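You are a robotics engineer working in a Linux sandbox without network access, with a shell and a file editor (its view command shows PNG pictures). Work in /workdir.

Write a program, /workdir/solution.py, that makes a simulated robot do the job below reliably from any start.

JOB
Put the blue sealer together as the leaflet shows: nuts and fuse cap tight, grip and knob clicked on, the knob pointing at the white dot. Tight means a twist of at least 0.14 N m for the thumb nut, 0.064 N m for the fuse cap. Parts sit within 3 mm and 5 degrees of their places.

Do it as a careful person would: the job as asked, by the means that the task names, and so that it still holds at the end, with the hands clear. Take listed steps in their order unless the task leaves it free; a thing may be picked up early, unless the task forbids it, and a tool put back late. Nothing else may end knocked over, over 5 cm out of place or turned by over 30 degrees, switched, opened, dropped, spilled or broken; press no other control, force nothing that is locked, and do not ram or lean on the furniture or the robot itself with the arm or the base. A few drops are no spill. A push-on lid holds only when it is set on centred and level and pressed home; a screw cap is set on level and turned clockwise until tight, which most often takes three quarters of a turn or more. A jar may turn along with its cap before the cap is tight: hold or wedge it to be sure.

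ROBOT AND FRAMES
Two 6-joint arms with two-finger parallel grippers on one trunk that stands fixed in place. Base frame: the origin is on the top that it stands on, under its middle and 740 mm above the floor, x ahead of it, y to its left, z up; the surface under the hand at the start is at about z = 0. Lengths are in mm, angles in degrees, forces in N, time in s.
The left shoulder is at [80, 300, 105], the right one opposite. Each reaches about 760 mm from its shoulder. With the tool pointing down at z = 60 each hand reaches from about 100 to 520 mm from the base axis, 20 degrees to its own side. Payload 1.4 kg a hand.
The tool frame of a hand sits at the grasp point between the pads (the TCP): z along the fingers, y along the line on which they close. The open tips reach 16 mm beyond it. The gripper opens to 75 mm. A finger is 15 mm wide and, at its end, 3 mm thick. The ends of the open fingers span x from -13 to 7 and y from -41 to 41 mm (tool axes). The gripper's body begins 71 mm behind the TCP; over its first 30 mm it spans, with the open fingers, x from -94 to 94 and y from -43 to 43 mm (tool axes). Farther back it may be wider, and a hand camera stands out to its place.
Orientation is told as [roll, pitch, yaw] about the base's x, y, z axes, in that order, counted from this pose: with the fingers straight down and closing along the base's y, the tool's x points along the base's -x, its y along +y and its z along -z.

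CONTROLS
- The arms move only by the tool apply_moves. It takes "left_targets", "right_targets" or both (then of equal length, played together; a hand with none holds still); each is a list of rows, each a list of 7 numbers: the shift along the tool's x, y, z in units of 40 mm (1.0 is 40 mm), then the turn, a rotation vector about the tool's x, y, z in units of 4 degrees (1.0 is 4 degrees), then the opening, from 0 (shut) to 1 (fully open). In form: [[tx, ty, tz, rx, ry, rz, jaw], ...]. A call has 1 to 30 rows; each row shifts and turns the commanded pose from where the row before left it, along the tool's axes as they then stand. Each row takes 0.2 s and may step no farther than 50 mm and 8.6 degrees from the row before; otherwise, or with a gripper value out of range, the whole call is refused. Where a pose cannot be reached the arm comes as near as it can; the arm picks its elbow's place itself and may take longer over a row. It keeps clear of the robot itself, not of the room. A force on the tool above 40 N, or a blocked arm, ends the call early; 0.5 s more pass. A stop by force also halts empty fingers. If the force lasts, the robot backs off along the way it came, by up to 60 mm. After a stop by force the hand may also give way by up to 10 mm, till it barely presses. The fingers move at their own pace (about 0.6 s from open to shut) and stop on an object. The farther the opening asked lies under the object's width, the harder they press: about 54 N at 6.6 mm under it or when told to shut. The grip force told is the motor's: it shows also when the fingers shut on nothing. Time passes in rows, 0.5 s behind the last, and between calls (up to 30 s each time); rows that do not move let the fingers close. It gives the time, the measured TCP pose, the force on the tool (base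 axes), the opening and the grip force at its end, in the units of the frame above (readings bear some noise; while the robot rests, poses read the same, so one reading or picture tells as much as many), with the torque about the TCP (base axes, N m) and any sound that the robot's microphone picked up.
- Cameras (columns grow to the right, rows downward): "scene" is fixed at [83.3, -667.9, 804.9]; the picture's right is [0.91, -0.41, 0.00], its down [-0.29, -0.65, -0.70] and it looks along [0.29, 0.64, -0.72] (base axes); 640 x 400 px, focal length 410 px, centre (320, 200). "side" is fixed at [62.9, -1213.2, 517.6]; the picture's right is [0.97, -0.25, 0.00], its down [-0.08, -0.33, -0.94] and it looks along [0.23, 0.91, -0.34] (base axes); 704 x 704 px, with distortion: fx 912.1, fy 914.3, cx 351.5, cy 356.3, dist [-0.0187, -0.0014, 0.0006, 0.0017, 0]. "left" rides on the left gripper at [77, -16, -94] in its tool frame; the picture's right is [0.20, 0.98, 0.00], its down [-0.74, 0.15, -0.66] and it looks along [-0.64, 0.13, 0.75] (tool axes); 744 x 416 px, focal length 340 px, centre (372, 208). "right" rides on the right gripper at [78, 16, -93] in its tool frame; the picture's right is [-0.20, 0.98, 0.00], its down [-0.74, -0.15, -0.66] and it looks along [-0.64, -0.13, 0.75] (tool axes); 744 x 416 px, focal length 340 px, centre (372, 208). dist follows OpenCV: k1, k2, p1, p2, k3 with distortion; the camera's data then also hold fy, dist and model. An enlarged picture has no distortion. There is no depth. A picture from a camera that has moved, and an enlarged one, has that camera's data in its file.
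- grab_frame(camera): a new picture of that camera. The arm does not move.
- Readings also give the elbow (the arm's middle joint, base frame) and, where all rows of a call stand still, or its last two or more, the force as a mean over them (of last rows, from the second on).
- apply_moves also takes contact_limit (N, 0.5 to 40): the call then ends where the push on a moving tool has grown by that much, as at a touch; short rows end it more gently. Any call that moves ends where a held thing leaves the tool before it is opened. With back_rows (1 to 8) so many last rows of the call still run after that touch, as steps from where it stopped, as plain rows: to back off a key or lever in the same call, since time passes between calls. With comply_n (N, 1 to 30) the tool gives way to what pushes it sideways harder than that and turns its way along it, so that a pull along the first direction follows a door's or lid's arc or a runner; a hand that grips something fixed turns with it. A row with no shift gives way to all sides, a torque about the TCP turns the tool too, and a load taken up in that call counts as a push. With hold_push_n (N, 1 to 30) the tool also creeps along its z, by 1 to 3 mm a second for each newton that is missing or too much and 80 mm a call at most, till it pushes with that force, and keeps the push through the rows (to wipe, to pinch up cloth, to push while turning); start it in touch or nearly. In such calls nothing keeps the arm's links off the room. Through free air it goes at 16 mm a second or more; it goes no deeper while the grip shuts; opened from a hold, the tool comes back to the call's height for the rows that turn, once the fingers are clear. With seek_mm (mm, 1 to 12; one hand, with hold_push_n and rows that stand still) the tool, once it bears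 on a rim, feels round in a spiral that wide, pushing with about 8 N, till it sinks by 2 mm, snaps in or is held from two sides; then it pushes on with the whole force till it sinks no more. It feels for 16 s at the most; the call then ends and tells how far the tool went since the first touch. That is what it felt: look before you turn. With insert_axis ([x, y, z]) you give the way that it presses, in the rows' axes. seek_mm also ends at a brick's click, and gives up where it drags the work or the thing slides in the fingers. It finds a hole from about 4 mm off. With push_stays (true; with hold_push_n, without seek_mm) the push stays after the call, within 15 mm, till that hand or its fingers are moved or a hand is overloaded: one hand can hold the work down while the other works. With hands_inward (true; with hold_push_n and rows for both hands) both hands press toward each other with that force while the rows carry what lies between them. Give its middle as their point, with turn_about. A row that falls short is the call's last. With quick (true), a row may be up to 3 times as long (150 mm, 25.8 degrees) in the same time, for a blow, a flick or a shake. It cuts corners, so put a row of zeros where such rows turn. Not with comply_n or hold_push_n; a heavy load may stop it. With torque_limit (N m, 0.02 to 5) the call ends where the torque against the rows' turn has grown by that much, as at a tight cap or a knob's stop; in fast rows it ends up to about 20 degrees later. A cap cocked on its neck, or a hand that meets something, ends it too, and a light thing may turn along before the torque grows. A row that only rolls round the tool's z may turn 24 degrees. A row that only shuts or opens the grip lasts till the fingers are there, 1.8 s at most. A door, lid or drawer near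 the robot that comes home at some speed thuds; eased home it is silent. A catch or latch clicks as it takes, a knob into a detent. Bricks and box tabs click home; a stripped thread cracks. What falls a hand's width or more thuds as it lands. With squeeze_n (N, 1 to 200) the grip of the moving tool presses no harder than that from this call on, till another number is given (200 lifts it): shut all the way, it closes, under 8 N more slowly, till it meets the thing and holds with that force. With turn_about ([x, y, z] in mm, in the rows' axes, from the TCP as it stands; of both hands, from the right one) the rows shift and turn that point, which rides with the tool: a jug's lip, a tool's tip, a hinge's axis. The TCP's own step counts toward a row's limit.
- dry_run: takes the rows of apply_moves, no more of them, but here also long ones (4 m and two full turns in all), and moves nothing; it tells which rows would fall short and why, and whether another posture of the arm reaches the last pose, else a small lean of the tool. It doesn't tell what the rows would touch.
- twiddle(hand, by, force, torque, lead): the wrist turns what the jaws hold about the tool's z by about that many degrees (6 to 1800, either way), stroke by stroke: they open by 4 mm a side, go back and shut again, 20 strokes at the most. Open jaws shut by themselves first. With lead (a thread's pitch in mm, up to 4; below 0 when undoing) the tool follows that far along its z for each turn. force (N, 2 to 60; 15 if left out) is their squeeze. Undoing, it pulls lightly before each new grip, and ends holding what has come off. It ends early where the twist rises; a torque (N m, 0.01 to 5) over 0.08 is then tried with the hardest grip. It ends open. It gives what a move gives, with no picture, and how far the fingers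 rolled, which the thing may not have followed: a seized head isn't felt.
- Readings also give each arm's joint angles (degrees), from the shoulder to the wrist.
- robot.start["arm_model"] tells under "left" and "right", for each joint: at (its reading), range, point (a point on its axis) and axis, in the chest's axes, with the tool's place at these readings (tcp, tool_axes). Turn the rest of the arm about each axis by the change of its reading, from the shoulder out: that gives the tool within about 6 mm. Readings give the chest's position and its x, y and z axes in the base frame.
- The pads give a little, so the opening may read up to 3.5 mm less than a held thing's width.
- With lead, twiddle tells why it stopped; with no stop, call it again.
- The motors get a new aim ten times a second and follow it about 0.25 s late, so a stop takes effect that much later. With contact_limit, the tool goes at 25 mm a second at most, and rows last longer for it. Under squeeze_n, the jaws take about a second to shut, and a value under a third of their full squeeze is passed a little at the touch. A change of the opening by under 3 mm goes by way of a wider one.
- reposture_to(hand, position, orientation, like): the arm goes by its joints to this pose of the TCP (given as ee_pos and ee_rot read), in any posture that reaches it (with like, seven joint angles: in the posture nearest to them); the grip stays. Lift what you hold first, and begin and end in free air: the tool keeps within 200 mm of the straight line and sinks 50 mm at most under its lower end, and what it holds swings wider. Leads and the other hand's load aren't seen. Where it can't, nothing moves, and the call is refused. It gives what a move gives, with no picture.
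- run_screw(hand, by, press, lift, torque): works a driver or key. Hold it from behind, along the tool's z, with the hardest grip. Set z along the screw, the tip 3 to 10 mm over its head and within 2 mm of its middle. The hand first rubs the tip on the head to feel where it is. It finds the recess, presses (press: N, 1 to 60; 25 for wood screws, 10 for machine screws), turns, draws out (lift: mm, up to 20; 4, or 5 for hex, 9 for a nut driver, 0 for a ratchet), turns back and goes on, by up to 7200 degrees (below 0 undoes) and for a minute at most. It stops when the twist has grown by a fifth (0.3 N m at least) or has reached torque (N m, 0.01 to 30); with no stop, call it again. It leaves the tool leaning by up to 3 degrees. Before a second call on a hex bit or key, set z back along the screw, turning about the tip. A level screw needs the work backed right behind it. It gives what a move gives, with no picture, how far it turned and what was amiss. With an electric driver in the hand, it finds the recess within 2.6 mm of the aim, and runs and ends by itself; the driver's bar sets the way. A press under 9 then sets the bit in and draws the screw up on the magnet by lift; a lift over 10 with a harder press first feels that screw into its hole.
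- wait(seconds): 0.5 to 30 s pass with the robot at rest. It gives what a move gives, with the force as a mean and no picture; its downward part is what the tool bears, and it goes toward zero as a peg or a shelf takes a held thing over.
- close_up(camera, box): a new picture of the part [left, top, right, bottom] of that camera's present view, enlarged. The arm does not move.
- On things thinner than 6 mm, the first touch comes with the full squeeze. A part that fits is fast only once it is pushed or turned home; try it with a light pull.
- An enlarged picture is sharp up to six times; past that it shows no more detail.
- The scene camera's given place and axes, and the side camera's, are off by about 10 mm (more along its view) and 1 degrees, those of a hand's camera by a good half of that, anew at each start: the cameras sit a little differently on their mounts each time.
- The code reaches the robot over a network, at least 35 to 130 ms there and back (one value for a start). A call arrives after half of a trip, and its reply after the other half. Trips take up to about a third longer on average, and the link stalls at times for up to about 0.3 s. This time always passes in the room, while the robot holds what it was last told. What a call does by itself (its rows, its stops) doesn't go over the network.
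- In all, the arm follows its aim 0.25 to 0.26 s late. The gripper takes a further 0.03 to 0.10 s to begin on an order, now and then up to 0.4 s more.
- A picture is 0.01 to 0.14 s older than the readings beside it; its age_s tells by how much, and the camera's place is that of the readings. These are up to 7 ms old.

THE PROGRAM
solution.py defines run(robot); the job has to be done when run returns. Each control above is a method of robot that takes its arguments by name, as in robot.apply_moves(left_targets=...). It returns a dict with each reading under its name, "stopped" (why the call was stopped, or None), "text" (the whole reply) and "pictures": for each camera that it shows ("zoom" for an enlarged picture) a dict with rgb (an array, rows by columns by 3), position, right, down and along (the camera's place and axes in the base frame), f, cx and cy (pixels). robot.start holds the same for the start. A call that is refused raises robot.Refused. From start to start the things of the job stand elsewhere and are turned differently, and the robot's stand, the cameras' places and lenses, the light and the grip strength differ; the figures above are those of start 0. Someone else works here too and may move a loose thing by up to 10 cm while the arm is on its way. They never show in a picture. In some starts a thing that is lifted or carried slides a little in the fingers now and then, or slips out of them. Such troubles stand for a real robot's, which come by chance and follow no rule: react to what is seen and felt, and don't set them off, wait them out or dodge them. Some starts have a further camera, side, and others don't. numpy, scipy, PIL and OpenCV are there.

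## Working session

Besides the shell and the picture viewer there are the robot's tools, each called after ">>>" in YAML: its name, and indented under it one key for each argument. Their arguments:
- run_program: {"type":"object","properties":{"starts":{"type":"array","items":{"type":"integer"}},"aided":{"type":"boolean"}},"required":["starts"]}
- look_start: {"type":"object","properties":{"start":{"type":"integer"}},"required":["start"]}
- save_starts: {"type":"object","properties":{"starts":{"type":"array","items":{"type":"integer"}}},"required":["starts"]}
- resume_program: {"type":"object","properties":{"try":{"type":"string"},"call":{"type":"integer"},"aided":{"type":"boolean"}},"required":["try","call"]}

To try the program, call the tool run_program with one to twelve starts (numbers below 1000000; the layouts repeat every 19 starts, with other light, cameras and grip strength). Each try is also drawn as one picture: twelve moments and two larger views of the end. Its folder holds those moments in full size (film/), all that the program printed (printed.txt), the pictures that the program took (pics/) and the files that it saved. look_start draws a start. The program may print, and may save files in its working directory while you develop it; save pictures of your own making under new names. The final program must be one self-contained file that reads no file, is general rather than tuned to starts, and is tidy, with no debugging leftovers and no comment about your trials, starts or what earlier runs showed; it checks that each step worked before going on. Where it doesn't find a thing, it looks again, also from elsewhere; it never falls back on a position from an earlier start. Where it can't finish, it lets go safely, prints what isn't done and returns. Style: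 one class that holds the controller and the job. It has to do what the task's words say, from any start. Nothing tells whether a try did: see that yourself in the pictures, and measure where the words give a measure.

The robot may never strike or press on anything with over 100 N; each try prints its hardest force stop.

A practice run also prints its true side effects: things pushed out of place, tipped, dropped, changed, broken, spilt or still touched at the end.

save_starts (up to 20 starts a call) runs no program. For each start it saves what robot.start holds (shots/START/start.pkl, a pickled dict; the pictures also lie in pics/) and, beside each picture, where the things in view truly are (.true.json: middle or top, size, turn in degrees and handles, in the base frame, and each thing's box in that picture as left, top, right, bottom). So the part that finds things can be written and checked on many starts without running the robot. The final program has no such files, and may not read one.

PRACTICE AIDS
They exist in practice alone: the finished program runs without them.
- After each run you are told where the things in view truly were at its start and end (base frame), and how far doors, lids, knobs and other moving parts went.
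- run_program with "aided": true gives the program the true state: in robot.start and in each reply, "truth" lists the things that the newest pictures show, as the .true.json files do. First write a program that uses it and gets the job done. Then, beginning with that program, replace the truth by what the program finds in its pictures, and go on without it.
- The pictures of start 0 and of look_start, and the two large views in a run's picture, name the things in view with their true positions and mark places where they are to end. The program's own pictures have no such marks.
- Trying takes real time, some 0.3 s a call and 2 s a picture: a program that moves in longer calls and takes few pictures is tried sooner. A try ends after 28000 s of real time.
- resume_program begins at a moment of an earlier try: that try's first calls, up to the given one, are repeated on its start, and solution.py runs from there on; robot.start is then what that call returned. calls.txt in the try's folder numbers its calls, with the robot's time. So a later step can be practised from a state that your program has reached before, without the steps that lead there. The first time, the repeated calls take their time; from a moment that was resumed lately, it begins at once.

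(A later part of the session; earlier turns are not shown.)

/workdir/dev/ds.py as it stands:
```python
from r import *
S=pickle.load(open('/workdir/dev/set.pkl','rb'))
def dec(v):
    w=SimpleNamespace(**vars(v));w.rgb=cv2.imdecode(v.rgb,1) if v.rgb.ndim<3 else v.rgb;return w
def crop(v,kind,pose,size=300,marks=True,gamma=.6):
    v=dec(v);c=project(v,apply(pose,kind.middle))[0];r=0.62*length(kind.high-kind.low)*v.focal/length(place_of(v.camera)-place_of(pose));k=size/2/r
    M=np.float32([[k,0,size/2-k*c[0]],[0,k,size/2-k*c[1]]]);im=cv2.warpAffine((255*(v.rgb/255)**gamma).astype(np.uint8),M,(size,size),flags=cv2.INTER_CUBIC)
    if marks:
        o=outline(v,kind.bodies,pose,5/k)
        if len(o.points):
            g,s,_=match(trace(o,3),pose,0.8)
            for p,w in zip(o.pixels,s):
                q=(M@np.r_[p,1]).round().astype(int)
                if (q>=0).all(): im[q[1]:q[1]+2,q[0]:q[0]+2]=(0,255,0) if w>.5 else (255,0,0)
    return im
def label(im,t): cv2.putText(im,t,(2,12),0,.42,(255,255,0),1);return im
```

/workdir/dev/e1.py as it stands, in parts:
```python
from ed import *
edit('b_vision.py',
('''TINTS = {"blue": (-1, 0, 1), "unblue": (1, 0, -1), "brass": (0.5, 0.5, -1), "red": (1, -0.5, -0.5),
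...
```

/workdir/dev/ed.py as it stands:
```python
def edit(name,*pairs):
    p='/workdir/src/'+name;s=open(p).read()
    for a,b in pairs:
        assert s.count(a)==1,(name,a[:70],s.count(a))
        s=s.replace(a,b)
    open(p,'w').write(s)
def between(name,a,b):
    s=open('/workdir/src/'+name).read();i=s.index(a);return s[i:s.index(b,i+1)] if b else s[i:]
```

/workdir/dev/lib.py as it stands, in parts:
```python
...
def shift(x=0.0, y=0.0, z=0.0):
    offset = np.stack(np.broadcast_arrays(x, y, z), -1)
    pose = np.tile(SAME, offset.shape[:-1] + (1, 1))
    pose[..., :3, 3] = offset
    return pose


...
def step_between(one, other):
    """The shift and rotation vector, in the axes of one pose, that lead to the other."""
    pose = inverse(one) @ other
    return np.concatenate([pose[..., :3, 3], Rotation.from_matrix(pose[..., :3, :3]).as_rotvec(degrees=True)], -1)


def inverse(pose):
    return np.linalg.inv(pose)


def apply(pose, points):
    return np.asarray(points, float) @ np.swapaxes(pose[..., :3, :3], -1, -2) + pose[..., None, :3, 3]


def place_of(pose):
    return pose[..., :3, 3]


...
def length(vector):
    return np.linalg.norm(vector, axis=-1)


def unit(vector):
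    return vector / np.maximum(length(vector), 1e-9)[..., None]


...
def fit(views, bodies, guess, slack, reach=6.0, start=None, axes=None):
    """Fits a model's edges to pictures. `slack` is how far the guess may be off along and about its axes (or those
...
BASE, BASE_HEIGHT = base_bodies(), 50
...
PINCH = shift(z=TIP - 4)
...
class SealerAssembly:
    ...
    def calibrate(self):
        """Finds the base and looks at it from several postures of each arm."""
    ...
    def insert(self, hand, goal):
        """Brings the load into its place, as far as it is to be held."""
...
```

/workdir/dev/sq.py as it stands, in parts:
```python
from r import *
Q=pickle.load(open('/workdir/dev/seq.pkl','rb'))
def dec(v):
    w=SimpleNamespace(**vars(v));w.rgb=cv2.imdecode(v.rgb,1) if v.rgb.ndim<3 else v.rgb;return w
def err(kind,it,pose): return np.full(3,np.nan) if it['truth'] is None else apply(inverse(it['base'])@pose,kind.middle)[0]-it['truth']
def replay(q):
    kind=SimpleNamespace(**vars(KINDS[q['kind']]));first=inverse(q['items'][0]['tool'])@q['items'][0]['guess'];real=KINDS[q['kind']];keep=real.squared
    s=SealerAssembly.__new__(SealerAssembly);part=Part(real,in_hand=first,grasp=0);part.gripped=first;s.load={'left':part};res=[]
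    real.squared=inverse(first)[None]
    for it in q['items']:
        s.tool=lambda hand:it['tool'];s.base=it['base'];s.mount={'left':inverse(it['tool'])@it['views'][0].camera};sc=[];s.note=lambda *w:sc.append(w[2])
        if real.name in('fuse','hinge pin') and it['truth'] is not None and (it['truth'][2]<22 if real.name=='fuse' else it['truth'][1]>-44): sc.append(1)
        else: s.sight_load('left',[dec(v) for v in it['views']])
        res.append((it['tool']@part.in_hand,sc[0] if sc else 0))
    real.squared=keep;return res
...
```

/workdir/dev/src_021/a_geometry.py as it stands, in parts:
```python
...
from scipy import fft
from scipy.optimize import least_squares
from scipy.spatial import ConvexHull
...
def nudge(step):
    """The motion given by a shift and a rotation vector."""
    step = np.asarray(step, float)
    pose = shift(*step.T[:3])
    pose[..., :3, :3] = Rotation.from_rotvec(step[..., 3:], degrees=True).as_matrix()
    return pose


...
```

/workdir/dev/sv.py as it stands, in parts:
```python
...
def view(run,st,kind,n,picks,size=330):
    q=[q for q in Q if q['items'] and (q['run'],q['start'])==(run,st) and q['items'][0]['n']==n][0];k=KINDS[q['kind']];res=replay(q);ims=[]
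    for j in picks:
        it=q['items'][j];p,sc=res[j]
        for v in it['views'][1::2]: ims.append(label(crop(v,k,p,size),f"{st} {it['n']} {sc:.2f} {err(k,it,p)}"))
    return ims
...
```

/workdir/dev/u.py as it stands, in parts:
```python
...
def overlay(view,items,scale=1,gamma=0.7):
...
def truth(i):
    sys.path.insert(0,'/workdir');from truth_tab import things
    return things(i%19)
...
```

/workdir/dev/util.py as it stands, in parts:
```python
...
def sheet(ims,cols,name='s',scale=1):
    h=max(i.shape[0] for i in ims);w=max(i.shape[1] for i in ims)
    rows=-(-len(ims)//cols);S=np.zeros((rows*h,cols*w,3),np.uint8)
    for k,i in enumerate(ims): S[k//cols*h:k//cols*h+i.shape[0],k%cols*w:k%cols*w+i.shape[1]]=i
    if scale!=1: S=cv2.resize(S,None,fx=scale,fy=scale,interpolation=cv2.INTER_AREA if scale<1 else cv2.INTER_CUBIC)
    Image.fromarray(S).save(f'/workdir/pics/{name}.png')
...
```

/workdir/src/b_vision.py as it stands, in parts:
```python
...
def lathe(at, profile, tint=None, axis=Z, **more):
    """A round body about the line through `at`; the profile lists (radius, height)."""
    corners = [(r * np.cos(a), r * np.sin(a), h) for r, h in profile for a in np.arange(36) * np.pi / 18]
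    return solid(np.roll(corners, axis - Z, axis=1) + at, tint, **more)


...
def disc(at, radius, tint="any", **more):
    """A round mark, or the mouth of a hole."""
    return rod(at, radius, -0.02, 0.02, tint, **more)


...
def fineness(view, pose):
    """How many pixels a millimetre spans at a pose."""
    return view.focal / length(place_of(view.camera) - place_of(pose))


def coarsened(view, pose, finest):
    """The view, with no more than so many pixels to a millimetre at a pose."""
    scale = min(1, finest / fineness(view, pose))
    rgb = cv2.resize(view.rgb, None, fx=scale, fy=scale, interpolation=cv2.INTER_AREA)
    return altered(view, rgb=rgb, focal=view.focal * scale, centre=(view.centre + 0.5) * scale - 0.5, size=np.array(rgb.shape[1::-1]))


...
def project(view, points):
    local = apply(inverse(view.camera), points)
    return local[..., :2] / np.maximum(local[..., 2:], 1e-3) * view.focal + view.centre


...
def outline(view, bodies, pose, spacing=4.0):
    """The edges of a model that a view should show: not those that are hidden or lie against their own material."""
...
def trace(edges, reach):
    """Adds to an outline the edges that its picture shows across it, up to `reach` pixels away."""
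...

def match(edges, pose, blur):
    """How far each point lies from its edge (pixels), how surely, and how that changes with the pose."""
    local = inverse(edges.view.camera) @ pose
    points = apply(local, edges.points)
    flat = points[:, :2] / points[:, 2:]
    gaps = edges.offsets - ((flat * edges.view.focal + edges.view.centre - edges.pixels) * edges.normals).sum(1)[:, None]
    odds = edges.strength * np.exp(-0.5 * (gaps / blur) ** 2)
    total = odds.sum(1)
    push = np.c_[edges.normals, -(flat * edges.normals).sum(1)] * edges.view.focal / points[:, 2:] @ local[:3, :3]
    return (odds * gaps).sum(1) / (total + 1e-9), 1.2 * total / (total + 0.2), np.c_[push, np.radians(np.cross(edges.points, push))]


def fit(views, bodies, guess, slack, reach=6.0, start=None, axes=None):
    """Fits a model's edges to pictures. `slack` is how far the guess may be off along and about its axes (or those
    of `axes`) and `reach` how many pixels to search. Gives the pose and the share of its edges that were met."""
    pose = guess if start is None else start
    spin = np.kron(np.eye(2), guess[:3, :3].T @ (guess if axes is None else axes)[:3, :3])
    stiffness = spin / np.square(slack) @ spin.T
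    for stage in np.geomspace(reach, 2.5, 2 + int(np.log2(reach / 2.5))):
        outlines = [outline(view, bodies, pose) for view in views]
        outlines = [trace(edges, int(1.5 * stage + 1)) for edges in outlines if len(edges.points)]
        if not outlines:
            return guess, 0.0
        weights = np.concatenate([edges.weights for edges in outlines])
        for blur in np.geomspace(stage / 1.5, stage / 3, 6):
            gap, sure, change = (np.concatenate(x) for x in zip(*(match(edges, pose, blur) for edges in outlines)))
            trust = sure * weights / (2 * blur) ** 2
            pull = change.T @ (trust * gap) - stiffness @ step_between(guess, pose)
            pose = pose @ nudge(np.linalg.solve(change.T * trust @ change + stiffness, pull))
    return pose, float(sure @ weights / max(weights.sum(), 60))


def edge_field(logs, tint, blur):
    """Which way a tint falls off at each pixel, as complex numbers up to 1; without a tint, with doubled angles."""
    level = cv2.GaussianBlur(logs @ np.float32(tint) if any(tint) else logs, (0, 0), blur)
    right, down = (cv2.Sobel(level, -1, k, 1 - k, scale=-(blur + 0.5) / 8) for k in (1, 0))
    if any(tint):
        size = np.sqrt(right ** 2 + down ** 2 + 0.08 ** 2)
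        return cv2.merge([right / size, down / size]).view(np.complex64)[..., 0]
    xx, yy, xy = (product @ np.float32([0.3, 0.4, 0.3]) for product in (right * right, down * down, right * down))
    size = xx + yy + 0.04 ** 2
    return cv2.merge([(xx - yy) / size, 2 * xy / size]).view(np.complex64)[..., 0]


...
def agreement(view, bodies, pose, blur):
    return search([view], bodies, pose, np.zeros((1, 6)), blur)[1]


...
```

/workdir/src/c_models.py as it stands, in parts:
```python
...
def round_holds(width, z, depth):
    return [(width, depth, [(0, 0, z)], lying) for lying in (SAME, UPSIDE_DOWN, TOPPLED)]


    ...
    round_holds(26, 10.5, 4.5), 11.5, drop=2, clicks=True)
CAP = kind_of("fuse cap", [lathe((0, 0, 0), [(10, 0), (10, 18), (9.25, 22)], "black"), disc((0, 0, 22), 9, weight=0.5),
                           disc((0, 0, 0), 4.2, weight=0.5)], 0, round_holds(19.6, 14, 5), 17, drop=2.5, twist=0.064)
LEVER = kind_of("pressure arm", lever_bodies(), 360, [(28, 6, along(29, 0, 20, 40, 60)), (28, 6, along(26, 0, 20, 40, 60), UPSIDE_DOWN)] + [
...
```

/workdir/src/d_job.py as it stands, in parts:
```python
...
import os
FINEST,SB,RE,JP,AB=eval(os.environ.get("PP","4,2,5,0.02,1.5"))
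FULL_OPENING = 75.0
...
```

```bash
cd /workdir/dev; export OMP_NUM_THREADS=1; cat > /tmp/t.py <<'EOF'
import sys;sys.path.insert(0,'/workdir/dev')
from sq import *
for st,n in ((2,122),(3,69)):
    q=[q for q in Q if q['items'] and (q['run'],q['start'])==(21,st) and q['items'][0]['n']==n][0];k=KINDS[q['kind']];print()
    for it,(p,sc) in list(zip(q['items'],replay(q)))[:2]:
        T=shift(*it['base'][:3,:3]@-err(k,it,p))@p
        V=[coarsened(dec(v),p,3) for v in it['views'][1::2]]
        T=fit(V,k.bodies,T,(2,2,2,3,3,3),4)[0]
        print(it['n'],round(sc,2),err(k,it,p),err(k,it,T),[[round(float(agreement(v,k.bodies,P,b)),2) for v in V] for P in (p,T) for b in (1.2,2.3)],[len(outline(v,k.bodies,P).points) for P in (it['guess'],T) for v in V],step_between(it['tool']@PINCH,T@inverse(it['guess'])@it['tool']@PINCH))
EOF
PP=3,1.5,4,0.01,1.2 python /tmp/t.py
```

```text
122 0.83 [ 0.8 -1.3  0. ] [ 0.7 -1.3  0.1] [[0.46, 0.63], [0.32, 0.74], [0.46, 0.57], [0.3, 0.73]] [38, 39, 64, 34] [ 5.7  0.2 -2.9  1.  -1.7 -0.2]
128 0.88 [ 0.5 -1.4  0.1] [ 0.3 -1.3  0.1] [[0.63, 0.72], [0.43, 0.52], [0.63, 0.73], [0.51, 0.53]] [45, 35, 64, 32] [ 2.9  0.2 -1.7  1.   0.6 -0.3]

69 0.74 [ 1.9  0.5 -6. ] [-0.5 -0.9  0. ] [[0.68, 0.33], [0.45, 0.32], [0.55, 0.44], [0.48, 0.35]] [36, 32, 65, 32] [ 5.  -0.3  1.   0.2 -0.2 -0. ]
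74 0.9 [-0.1 -0.   0.6] [-0.2  0.   0.6] [[0.65, 0.52], [0.5, 0.55], [0.69, 0.51], [0.55, 0.54]] [41, 39, 57, 34] [ 3.4 -0.1 -4.3  0.6 -1.4 -0.1]
```

```bash
cd /workdir/dev; export OMP_NUM_THREADS=1; cat > /tmp/t.py <<'EOF'
import sys;sys.path.insert(0,'/workdir/dev')
from sq import *
for q in Q:
    if not q['items'] or q['kind'] not in sys.argv[1:]: continue
    k=KINDS[q['kind']];res=replay(q)
    if max(length(err(k,it,p)) for it,(p,sc) in zip(q['items'],res))>2.5: print(q['start'],*[f"{it['n']}:{sc:.2f}{np.int32(err(k,it,p).round()).tolist()}z{it['truth'][2]:.0f}".replace(' ','') for it,(p,sc) in zip(q['items'],res) if it['truth'] is not None])
EOF
PP=3,1.5,4,0.01,1.2 python /tmp/t.py fuse 'fuse cap'
```

```text
0 180:0.60[3,0,0]z65 189:0.63[2,0,0]z45 194:0.64[2,-1,0]z43 200:0.63[2,-1,0]z43 206:0.61[2,0,0]z43 217:0.63[1,0,1]z43 224:0.67[1,0,0]z47 229:0.60[2,-1,0]z43 235:0.62[2,-1,0]z43 241:0.65[3,-1,0]z43 248:0.62[1,-1,0]z45 257:0.61[2,0,0]z46 262:0.62[2,0,0]z43 268:0.64[2,0,0]z43 274:0.62[2,-1,0]z43
2 225:0.63[2,0,0]z62 230:0.59[2,0,0]z46 236:0.61[1,-1,-1]z47 246:0.65[1,0,0]z44 251:0.60[1,0,0]z43 257:0.62[2,-1,0]z43 263:0.61[1,-1,1]z42 272:0.63[1,0,0]z49 278:0.66[3,0,0]z51 283:0.66[2,-1,0]z42 288:0.64[1,-1,0]z42 294:0.60[2,-1,0]z43 300:0.58[2,0,0]z43 308:0.63[2,-1,0]z49 313:0.63[2,-1,-1]z51 318:0.65[1,-1,0]z42 323:0.62[1,-1,0]z42 329:0.63[1,0,0]z43 335:0.66[1,-1,0]z42
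3 69:0.74[2,0,-6]z52 74:0.90[0,0,1]z41 79:0.91[0,0,0]z33 84:1.00[0,0,0]z21 89:1.00[1,0,0]z16
5 189:0.73[-1,-1,0]z63 195:0.65[-1,-1,1]z44 200:0.45[-1,-2,2]z33 205:0.60[-1,0,-1]z29
16 80:0.96[0,1,0]z50 86:0.91[0,1,0]z34 91:0.85[0,1,4]z22 96:1.00[0,1,4]z16 101:1.00[0,2,4]z16 107:1.00[0,1,4]z16 113:1.00[0,1,4]z16 121:0.76[0,2,5]z34 128:0.74[0,2,5]z35 133:0.74[-1,1,4]z24 138:1.00[-1,1,5]z16
```

```bash
cd /workdir/dev; export OMP_NUM_THREADS=1; cat > /tmp/t.py <<'EOF'
import sys;sys.path.insert(0,'/workdir/dev')
from sq import *
from ds import crop,label
ims=[]
for st,n,js in ((0,180,[1,2]),(2,225,[1,4])):
    q=[q for q in Q if q['items'] and (q['run'],q['start'])==(21,st) and q['items'][0]['n']==n][0];k=KINDS[q['kind']];res=replay(q)
    for j in js:
        it=q['items'][j];p,sc=res[j];rel=inverse(it['base'])
        print(st,it['n'],'tool x in base',(rel@it['tool'])[:3,0],'cap axis',(rel@p)[:3,2],it['tilt'],it['truth'],err(k,it,p),'watch dir',unit(place_of(rel@it['views'][3].camera)-place_of(rel@p)))
        for v in it['views'][1::2]:
            v=dec(v);im=overlay(v,[(k.bodies,p),(BASE,it['base'])],1,.5);c=project(v,apply(p,[(0,0,0)]))[0].astype(int);r=int(fineness(v,p)*32)
            im=np.pad(im,((r,r),(r,r),(0,0)))[c[1]:c[1]+2*r,c[0]:c[0]+2*r];ims.append(cv2.resize(im,(400,400),interpolation=cv2.INTER_CUBIC))
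sheet(ims,4,'s',1)
EOF
PP=3,1.5,4,0.01,1.2 python /tmp/t.py
```

```text
0 189 tool x in base [ 0.9 -0.2 -0.4] cap axis [-0.2  0.   1. ] 1 [-60.4 -61.4  45. ] [ 1.8 -0.4  0.2] watch dir [-0.8 -0.3  0.6]
0 194 tool x in base [ 0.9 -0.2 -0.4] cap axis [-0.  0.  1.] 3 [-62.4 -61.4  43. ] [ 2.  -0.8 -0.2] watch dir [-0.8 -0.3  0.6]
2 230 tool x in base [ 0.8 -0.5 -0.3] cap axis [-0.1  0.   1. ] 2 [-57.1 -60.7  46. ] [ 1.6 -0.1  0. ] watch dir [-0.6 -0.7  0.4]
2 251 tool x in base [ 0.8 -0.5 -0.4] cap axis [ 0. -0.  1.] 3 [-64.4 -58.5  43. ] [ 1.2 -0.3 -0. ] watch dir [-0.6 -0.7  0.4]
```

View /workdir/pics/s.png

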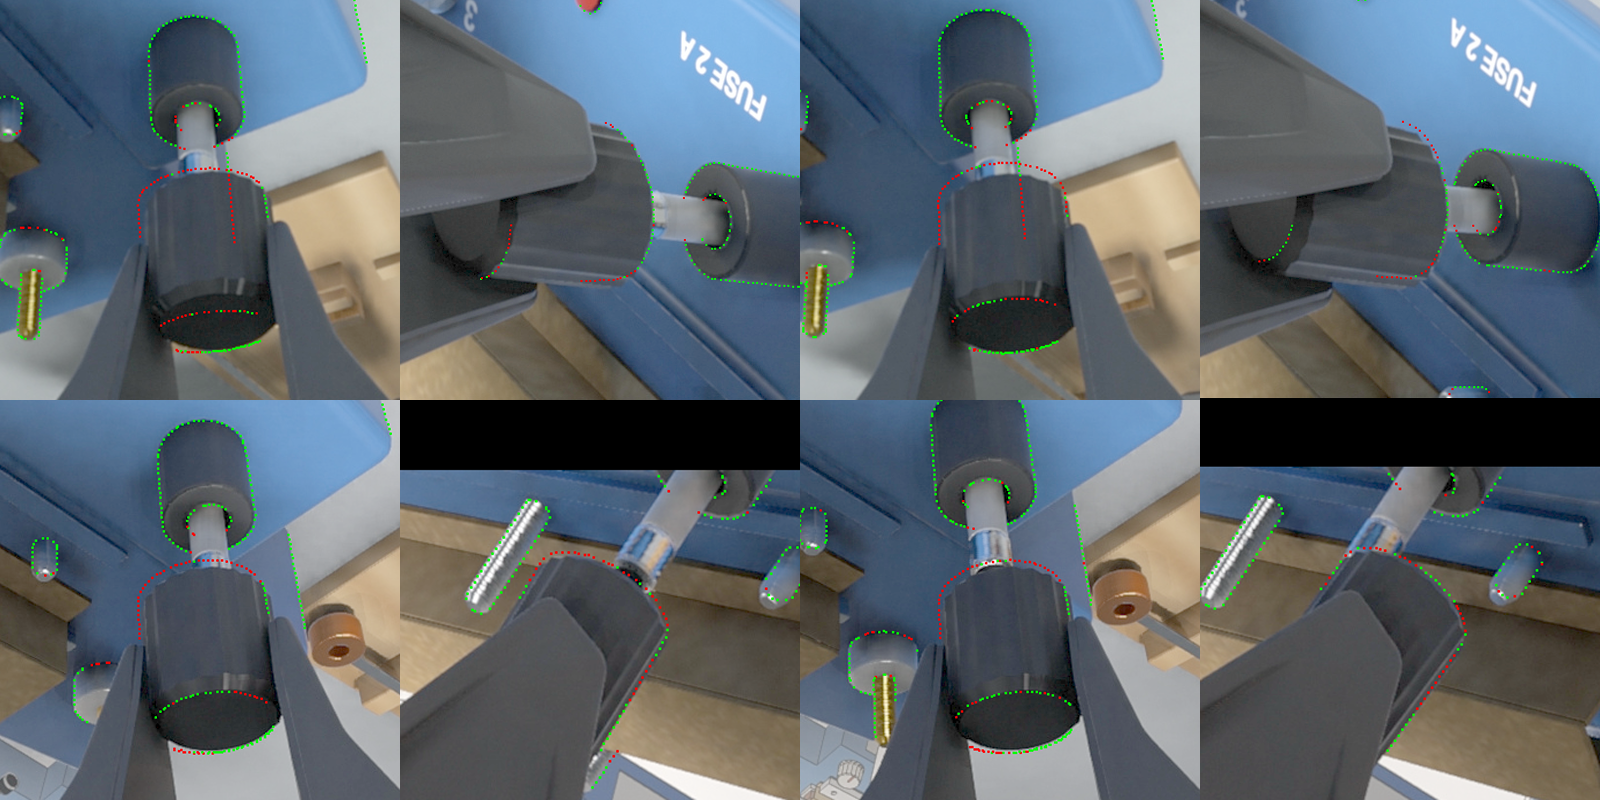

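```bash
cd /workdir/dev; export OMP_NUM_THREADS=1; cat > /tmp/t.py <<'EOF'
import sys;sys.path.insert(0,'/workdir/dev')
from sq import *
for nm in KINDS: print(nm,[q['width'] for q in Q if q['kind']==nm and 'width' in q][:12],[t['size'] for t in truth(0) if t['name']==nm][:1])
def groups(name,most=40):
    k=KINDS[name];G=[]
    for q in Q:
        if not q['items'] or q['kind']!=name or (q['start'],q['items'][0]['n']) in((10,570),(3,355)): continue
        q=dict(q,items=q['items'][:5])
        for it,(p,sc) in zip(q['items'],replay(q)):
            if it['truth'] is None or length(err(k,it,p))>3: continue
            T=shift(*it['base'][:3,:3]@-err(k,it,p))@p
            G.append([[coarsened(dec(v),p,6) for v in it['views'][1::2]],T,T])
    return G[:most]
G=groups('fuse cap')
mk=lambda p,key:[lathe((0,0,0),[(p['r0'],p['z0']),(p['r1'],p['z1']),(p['rt'],p['zt'])],'black'),disc((0,0,p['zt']),p['rt']-.1,weight=.5)]
calibrate(mk,dict(r0=9.5,r1=9.5,z0=.5,z1=18.5,rt=8.8,zt=21.7),['r0','r1','z0','z1','rt','zt'],G,(8,6,4,3,3),(.8,.8,.8,3,3,.1))
EOF
PP=3,1.5,4,0.01,1.2 python /tmp/t.py
```

```text
insulating bar [12.9, 12.7] [[140.0, 14.0, 14.0]]
heating element [2.8] [[200.0, 16.0, 8.0]]
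thumb nut [20.1, 19.9, 20.5, 20.8, 20.8, 20.5] [[22.0, 21.0, 18.0]]
strip cover [24.0, 24.1, 24.2, 23.9, 24.0, 24.2, 24.3, 24.1, 24.5, 24.1, 24.2] [[136.0, 41.0, 17.0]]
clamp strip [19.0, 19.0] [[130.0, 20.0, 8.0]]
fuse [5.6, 5.2, 5.9, 5.3, 5.3] [[6.0, 6.0, 32.0]]
timer knob [25.7, 26.0, 24.7, 24.5, 25.9, 24.6] [[27.0, 27.0, 17.0]]
fuse cap [17.9, 18.1, 19.0, 18.8, 18.1, 18.2, 17.7, 18.8, 18.5] [[20.0, 20.0, 22.0]]
pressure arm [27.4, 27.6, 27.5, 27.5, 27.8, 27.5, 27.7, 27.7] [[286.0, 28.0, 46.0]]
hinge pin [16.6, 16.7, 16.3, 16.7, 16.4, 16.4, 16.6] [[18.0, 64.0, 18.0]]
palm grip [38.1, 38.0, 37.9, 38.0, 37.4, 38.0] [[40.0, 40.0, 26.0]]
r0=9.47(0.01) r1=9.86(0.03) z0=0.34(0.08) z1=20.29(0.09) rt=9.13(0.02) zt=21.24(0.08)
scores [0.7 0.6 0.7 0.7 0.8 0.7 0.7 0.7 0.7 0.6 0.9 0.8 0.9 0.9 0.9 0.8 0.6 0.5 0.5 0.7 0.6 0.6 0.6 0.7 0.7 0.7 0.7 0.8 0.8 0.8 0.8 0.6 0.7 0.5 0.5 0.6 0.5 0.7 0.8 0.7]
```

```bash
cd /workdir/dev; export OMP_NUM_THREADS=1; cat > /tmp/e.py <<'EOF'
import sys;sys.path.insert(0,'/workdir/dev')
from ed import *
edit('c_models.py',('[lathe((0, 0, 0), [(10, 0), (10, 18), (9.25, 22)], "black"), disc((0, 0, 22), 9, weight=0.5),\n                           disc((0, 0, 0), 4.2, weight=0.5)], 0, round_holds(19.6, 14, 5)',
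 '[lathe((0, 0, 0), [(9.6, 0.2), (9.7, 18.5), (9.1, 21.6)], "black"), disc((0, 0, 21.6), 9, weight=0.5),\n                           disc((0, 0, 0.2), 4.2, weight=0.5)], 0, round_holds(19.4, 14, 5)'))
edit('b_vision.py',
('def match(edges, pose, blur):\n    """How far each point lies from its edge (pixels), how surely, and how that changes with the pose."""',
 'def match(edges, pose, blur, growth=0.0):\n    """How far each point lies from its edge (pixels), with the rim grown a little, how surely, and how that changes with the pose."""'),
('    gaps = edges.offsets - ((flat * edges.view.focal + edges.view.centre - edges.pixels) * edges.normals).sum(1)[:, None]\n',
 '    moved = ((flat * edges.view.focal + edges.view.centre - edges.pixels) * edges.normals).sum(1) + growth * edges.rim\n    gaps = edges.offsets - moved[:, None]\n'),
(between('b_vision.py','    pose = guess if start is None else start\n    spin','def edge_field'),
'''    pose, growth = guess if start is None else start, np.zeros(len(views))
    spin = np.kron(np.eye(2), guess[:3, :3].T @ (guess if axes is None else axes)[:3, :3])
    # Each picture may show the rim a little larger or smaller than the model has it, which tells nothing of the distance.
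    stiffness = block_diag(spin / np.square(slack) @ spin.T, *[(GR * fineness(view, guess)) ** -2 for view in views])
    for stage in np.geomspace(reach, 2.5, 2 + int(np.log2(reach / 2.5))):
        outlines = enumerate(outline(view, bodies, pose) for view in views)
        outlines = {i: trace(edges, int(1.5 * stage + 1)) for i, edges in outlines if len(edges.points)}
        if not outlines:
            return guess, 0.0
        weights = np.concatenate([edges.weights for edges in outlines.values()])
        rims = np.vstack([np.outer(edges.rim, np.eye(len(views))[i]) for i, edges in outlines.items()])
        for blur in np.geomspace(stage / 1.5, stage / 3, 6):
            gap, sure, change = map(np.concatenate, zip(*(match(edges, pose, blur, growth[i]) for i, edges in outlines.items())))
            trust, change = sure * weights / (2 * blur) ** 2, np.c_[change, rims]
            pull = change.T @ (trust * gap) - stiffness @ np.r_[step_between(guess, pose), growth]
            step = np.linalg.solve(change.T * trust @ change + stiffness, pull)
            pose, growth = pose @ nudge(step[:6]), growth + step[6:]
    return pose, float(sure @ weights / max(weights.sum(), 60))


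'''))
edit('a_geometry.py',('from scipy.optimize','from scipy.linalg import block_diag\nfrom scipy.optimize'))
edit('d_job.py',('FINEST,SB,RE,JP,AB=eval(os.environ.get("PP","4,2,5,0.02,1.5"))','FINEST,SB,RE,JP,AB,GR=eval(os.environ.get("PP","3,1.5,4,0.01,1.2,0.25"))'))
EOF
python /tmp/e.py; python build.py; sed -i "s/it\['truth'\]\[2\]<22/it['truth'][2]<28/" sq.py
two(){ (PP=$1 python sq.py fuse,pin,grip,knob,nut q > /tmp/a.txt &  PP=$2 python sq.py fuse,pin,grip,knob,nut q > /tmp/b.txt; wait); echo $1 $2; paste /tmp/a.txt /tmp/b.txt; }; two 3,1.5,4,0.01,1.2,0.01 3,1.5,4,0.01,1.2,0.25; two 4,2,5,0.01,1.5,0.25 3,1.5,4,0.015,1.2,0.5
```

```text
3,1.5,4,0.01,1.2,0.01 3,1.5,4,0.01,1.2,0.25
fuse 31 med 1.05 90% 1.46 >2.5: 1	fuse 31 med 1.03 90% 1.45 >2.5: 1
timer knob 23 med 1.01 90% 1.40 >2.5: 2	timer knob 23 med 0.89 90% 1.34 >2.5: 2
fuse cap 74 med 1.21 90% 1.90 >2.5: 5	fuse cap 74 med 1.11 90% 1.81 >2.5: 3
hinge pin 76 med 0.96 90% 1.92 >2.5: 5	hinge pin 76 med 1.01 90% 1.88 >2.5: 5
palm grip 16 med 1.52 90% 2.29 >2.5: 1	palm grip 16 med 1.20 90% 1.81 >2.5: 1
thumb nut 18 med 0.69 90% 1.35 >2.5: 0	thumb nut 18 med 0.66 90% 1.32 >2.5: 0
4,2,5,0.01,1.5,0.25 3,1.5,4,0.015,1.2,0.5
fuse 31 med 0.99 90% 2.14 >2.5: 3	fuse 31 med 1.05 90% 1.48 >2.5: 1
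timer knob 23 med 0.90 90% 1.45 >2.5: 2	timer knob 23 med 1.00 90% 1.34 >2.5: 2
fuse cap 74 med 1.18 90% 1.81 >2.5: 1	fuse cap 74 med 1.09 90% 1.74 >2.5: 0
hinge pin 76 med 1.04 90% 2.04 >2.5: 5	hinge pin 76 med 1.03 90% 2.29 >2.5: 5
palm grip 16 med 1.17 90% 1.77 >2.5: 0	palm grip 16 med 1.25 90% 1.73 >2.5: 1
thumb nut 18 med 0.63 90% 1.25 >2.5: 0	thumb nut 18 med 0.66 90% 1.27 >2.5: 0
```

```bash
cd /workdir/dev; export OMP_NUM_THREADS=1; cat o2.py; python o2.py 20 21 2>&1 | cut -c1-220 | tail -40
```

```text
import pickle, glob, sys
from lib import *
np.set_printoptions(precision=1, suppress=True, linewidth=200)
def gapsto(m,r,bodies):
    g=np.full(len(m),1e9)
    for b in bodies:
        beyond=abs(m-b.middle)-b.half
        g=np.minimum(g,length(beyond.clip(0))+beyond.max(1).clip(None,0)-r)
    return g
for f in sorted(glob.glob(f'/workdir/runs/0[12]*_start*/dev.pkl')):
    try: D = pickle.load(open(f,'rb'))
    except Exception: continue
    for i,(name,k,r) in enumerate(D['log']):
        keys = [key for key in r if 'out of reach' in key]
        if keys and 'meet' in r[keys[0]]:
            hand = 'left' if 'left_targets' in k else 'right'
            j=read_joints(r,hand);m,rad=arm_balls(hand,ROOTS[hand],j,r[hand+'_grip_width'])
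            m2,rad2=arm_balls(OTHER[hand],ROOTS[OTHER[hand]],read_joints(r,OTHER[hand]),r[OTHER[hand]+'_grip_width'])
            g=gapsto(m[6:],rad[6:],STAND);d=cdist(m[15:],m[:10])-rad[15:,None]-rad[:10];a=np.unravel_index(d.argmin(),d.shape)
            d2=cdist(m,m2)-rad[:,None]-rad2;b=np.unravel_index(d2.argmin(),d2.shape)
            print(f.split('/')[-2], i+1, hand, j, 'stand %.0f (ball %d)'%(g.min(),g.argmin()+6), 'self %.0f'%d.min(),(int(a[0])+15,int(a[1])),'other %.0f'%d2.min(),tuple(map(int,b)),r[keys[0]].split('meet')[1][:14])
020_start16 232 left [-42.7 -18.9  42.4 -11.3  10.  -30.2] stand 19 (ball 23) self 17 (22, 1) other 354 (14, 55)  the robot's b
021_start0 562 left [ -67.7   30.5  -15.3  -24.2   10.4 -114.6] stand 59 (ball 7) self 89 (15, 9) other 11 (14, 57)  the other arm
021_start0 567 left [ -67.7   30.5  -15.2  -24.3   10.4 -114.6] stand 59 (ball 7) self 89 (15, 9) other 11 (14, 57)  the other arm
021_start10 456 left [-12.  -29.1  48.9 -30.8  -6.5 -30.3] stand -6 (ball 22) self 6 (22, 0) other 447 (27, 51)  the robot's b
021_start13 147 left [-77.4  41.5 -26.5 -18.9  -9.1  91.1] stand 19 (ball 7) self 85 (15, 9) other 2 (14, 35)  the robot's b
021_start13 148 left [-78.   40.7 -24.8 -20.3  -8.8  90.9] stand 16 (ball 7) self 86 (15, 9) other 5 (14, 39)  the robot's b
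021_start16 352 left [-42.8 -18.1  42.4 -10.5   9.4 -35.7] stand 21 (ball 84) self 28 (22, 1) other 353 (14, 55)  the robot's b
021_start16 372 left [ 23.3 -22.3  47.2  -9.8 -19.6  47.8] stand 19 (ball 55) self 22 (55, 0) other 447 (22, 55)  the robot's b
021_start16 374 left [ 18.  -23.6  51.6 -13.5 -18.1  52.1] stand 15 (ball 26) self 21 (26, 0) other 437 (22, 55)  the robot's b
021_start16 375 left [ 16.1 -23.6  52.8 -15.7 -18.   52.8] stand 15 (ball 26) self 22 (26, 0) other 435 (22, 55)  the robot's b
021_start16 376 left [ 15.8 -23.7  53.1 -16.  -18.   53.1] stand 15 (ball 26) self 22 (26, 0) other 434 (22, 55)  the robot's b
021_start16 384 left [ 22.6 -26.3  46.3 -15.7  -2.8  49.4] stand 25 (ball 26) self 29 (26, 0) other 464 (22, 55)  the robot's b
021_start9 235 left [ 49.3 -42.4  62.5 -60.3   3.    7.1] stand 11 (ball 22) self 50 (22, 0) other 399 (5, 4)  the robot's b
021_start9 241 left [ 30.3 -57.1  71.2 -43.2  29.3  35.7] stand -1 (ball 22) self 36 (20, 0) other 417 (5, 4)  the robot's b
021_start9 243 left [ 30.2 -57.   70.9 -42.9  29.6  36.4] stand -0 (ball 21) self 36 (20, 0) other 417 (5, 4)  the robot's b
021_start9 245 left [ 30.2 -57.2  70.8 -42.9  29.4  36.2] stand -0 (ball 21) self 36 (20, 0) other 417 (5, 4)  the robot's b
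```

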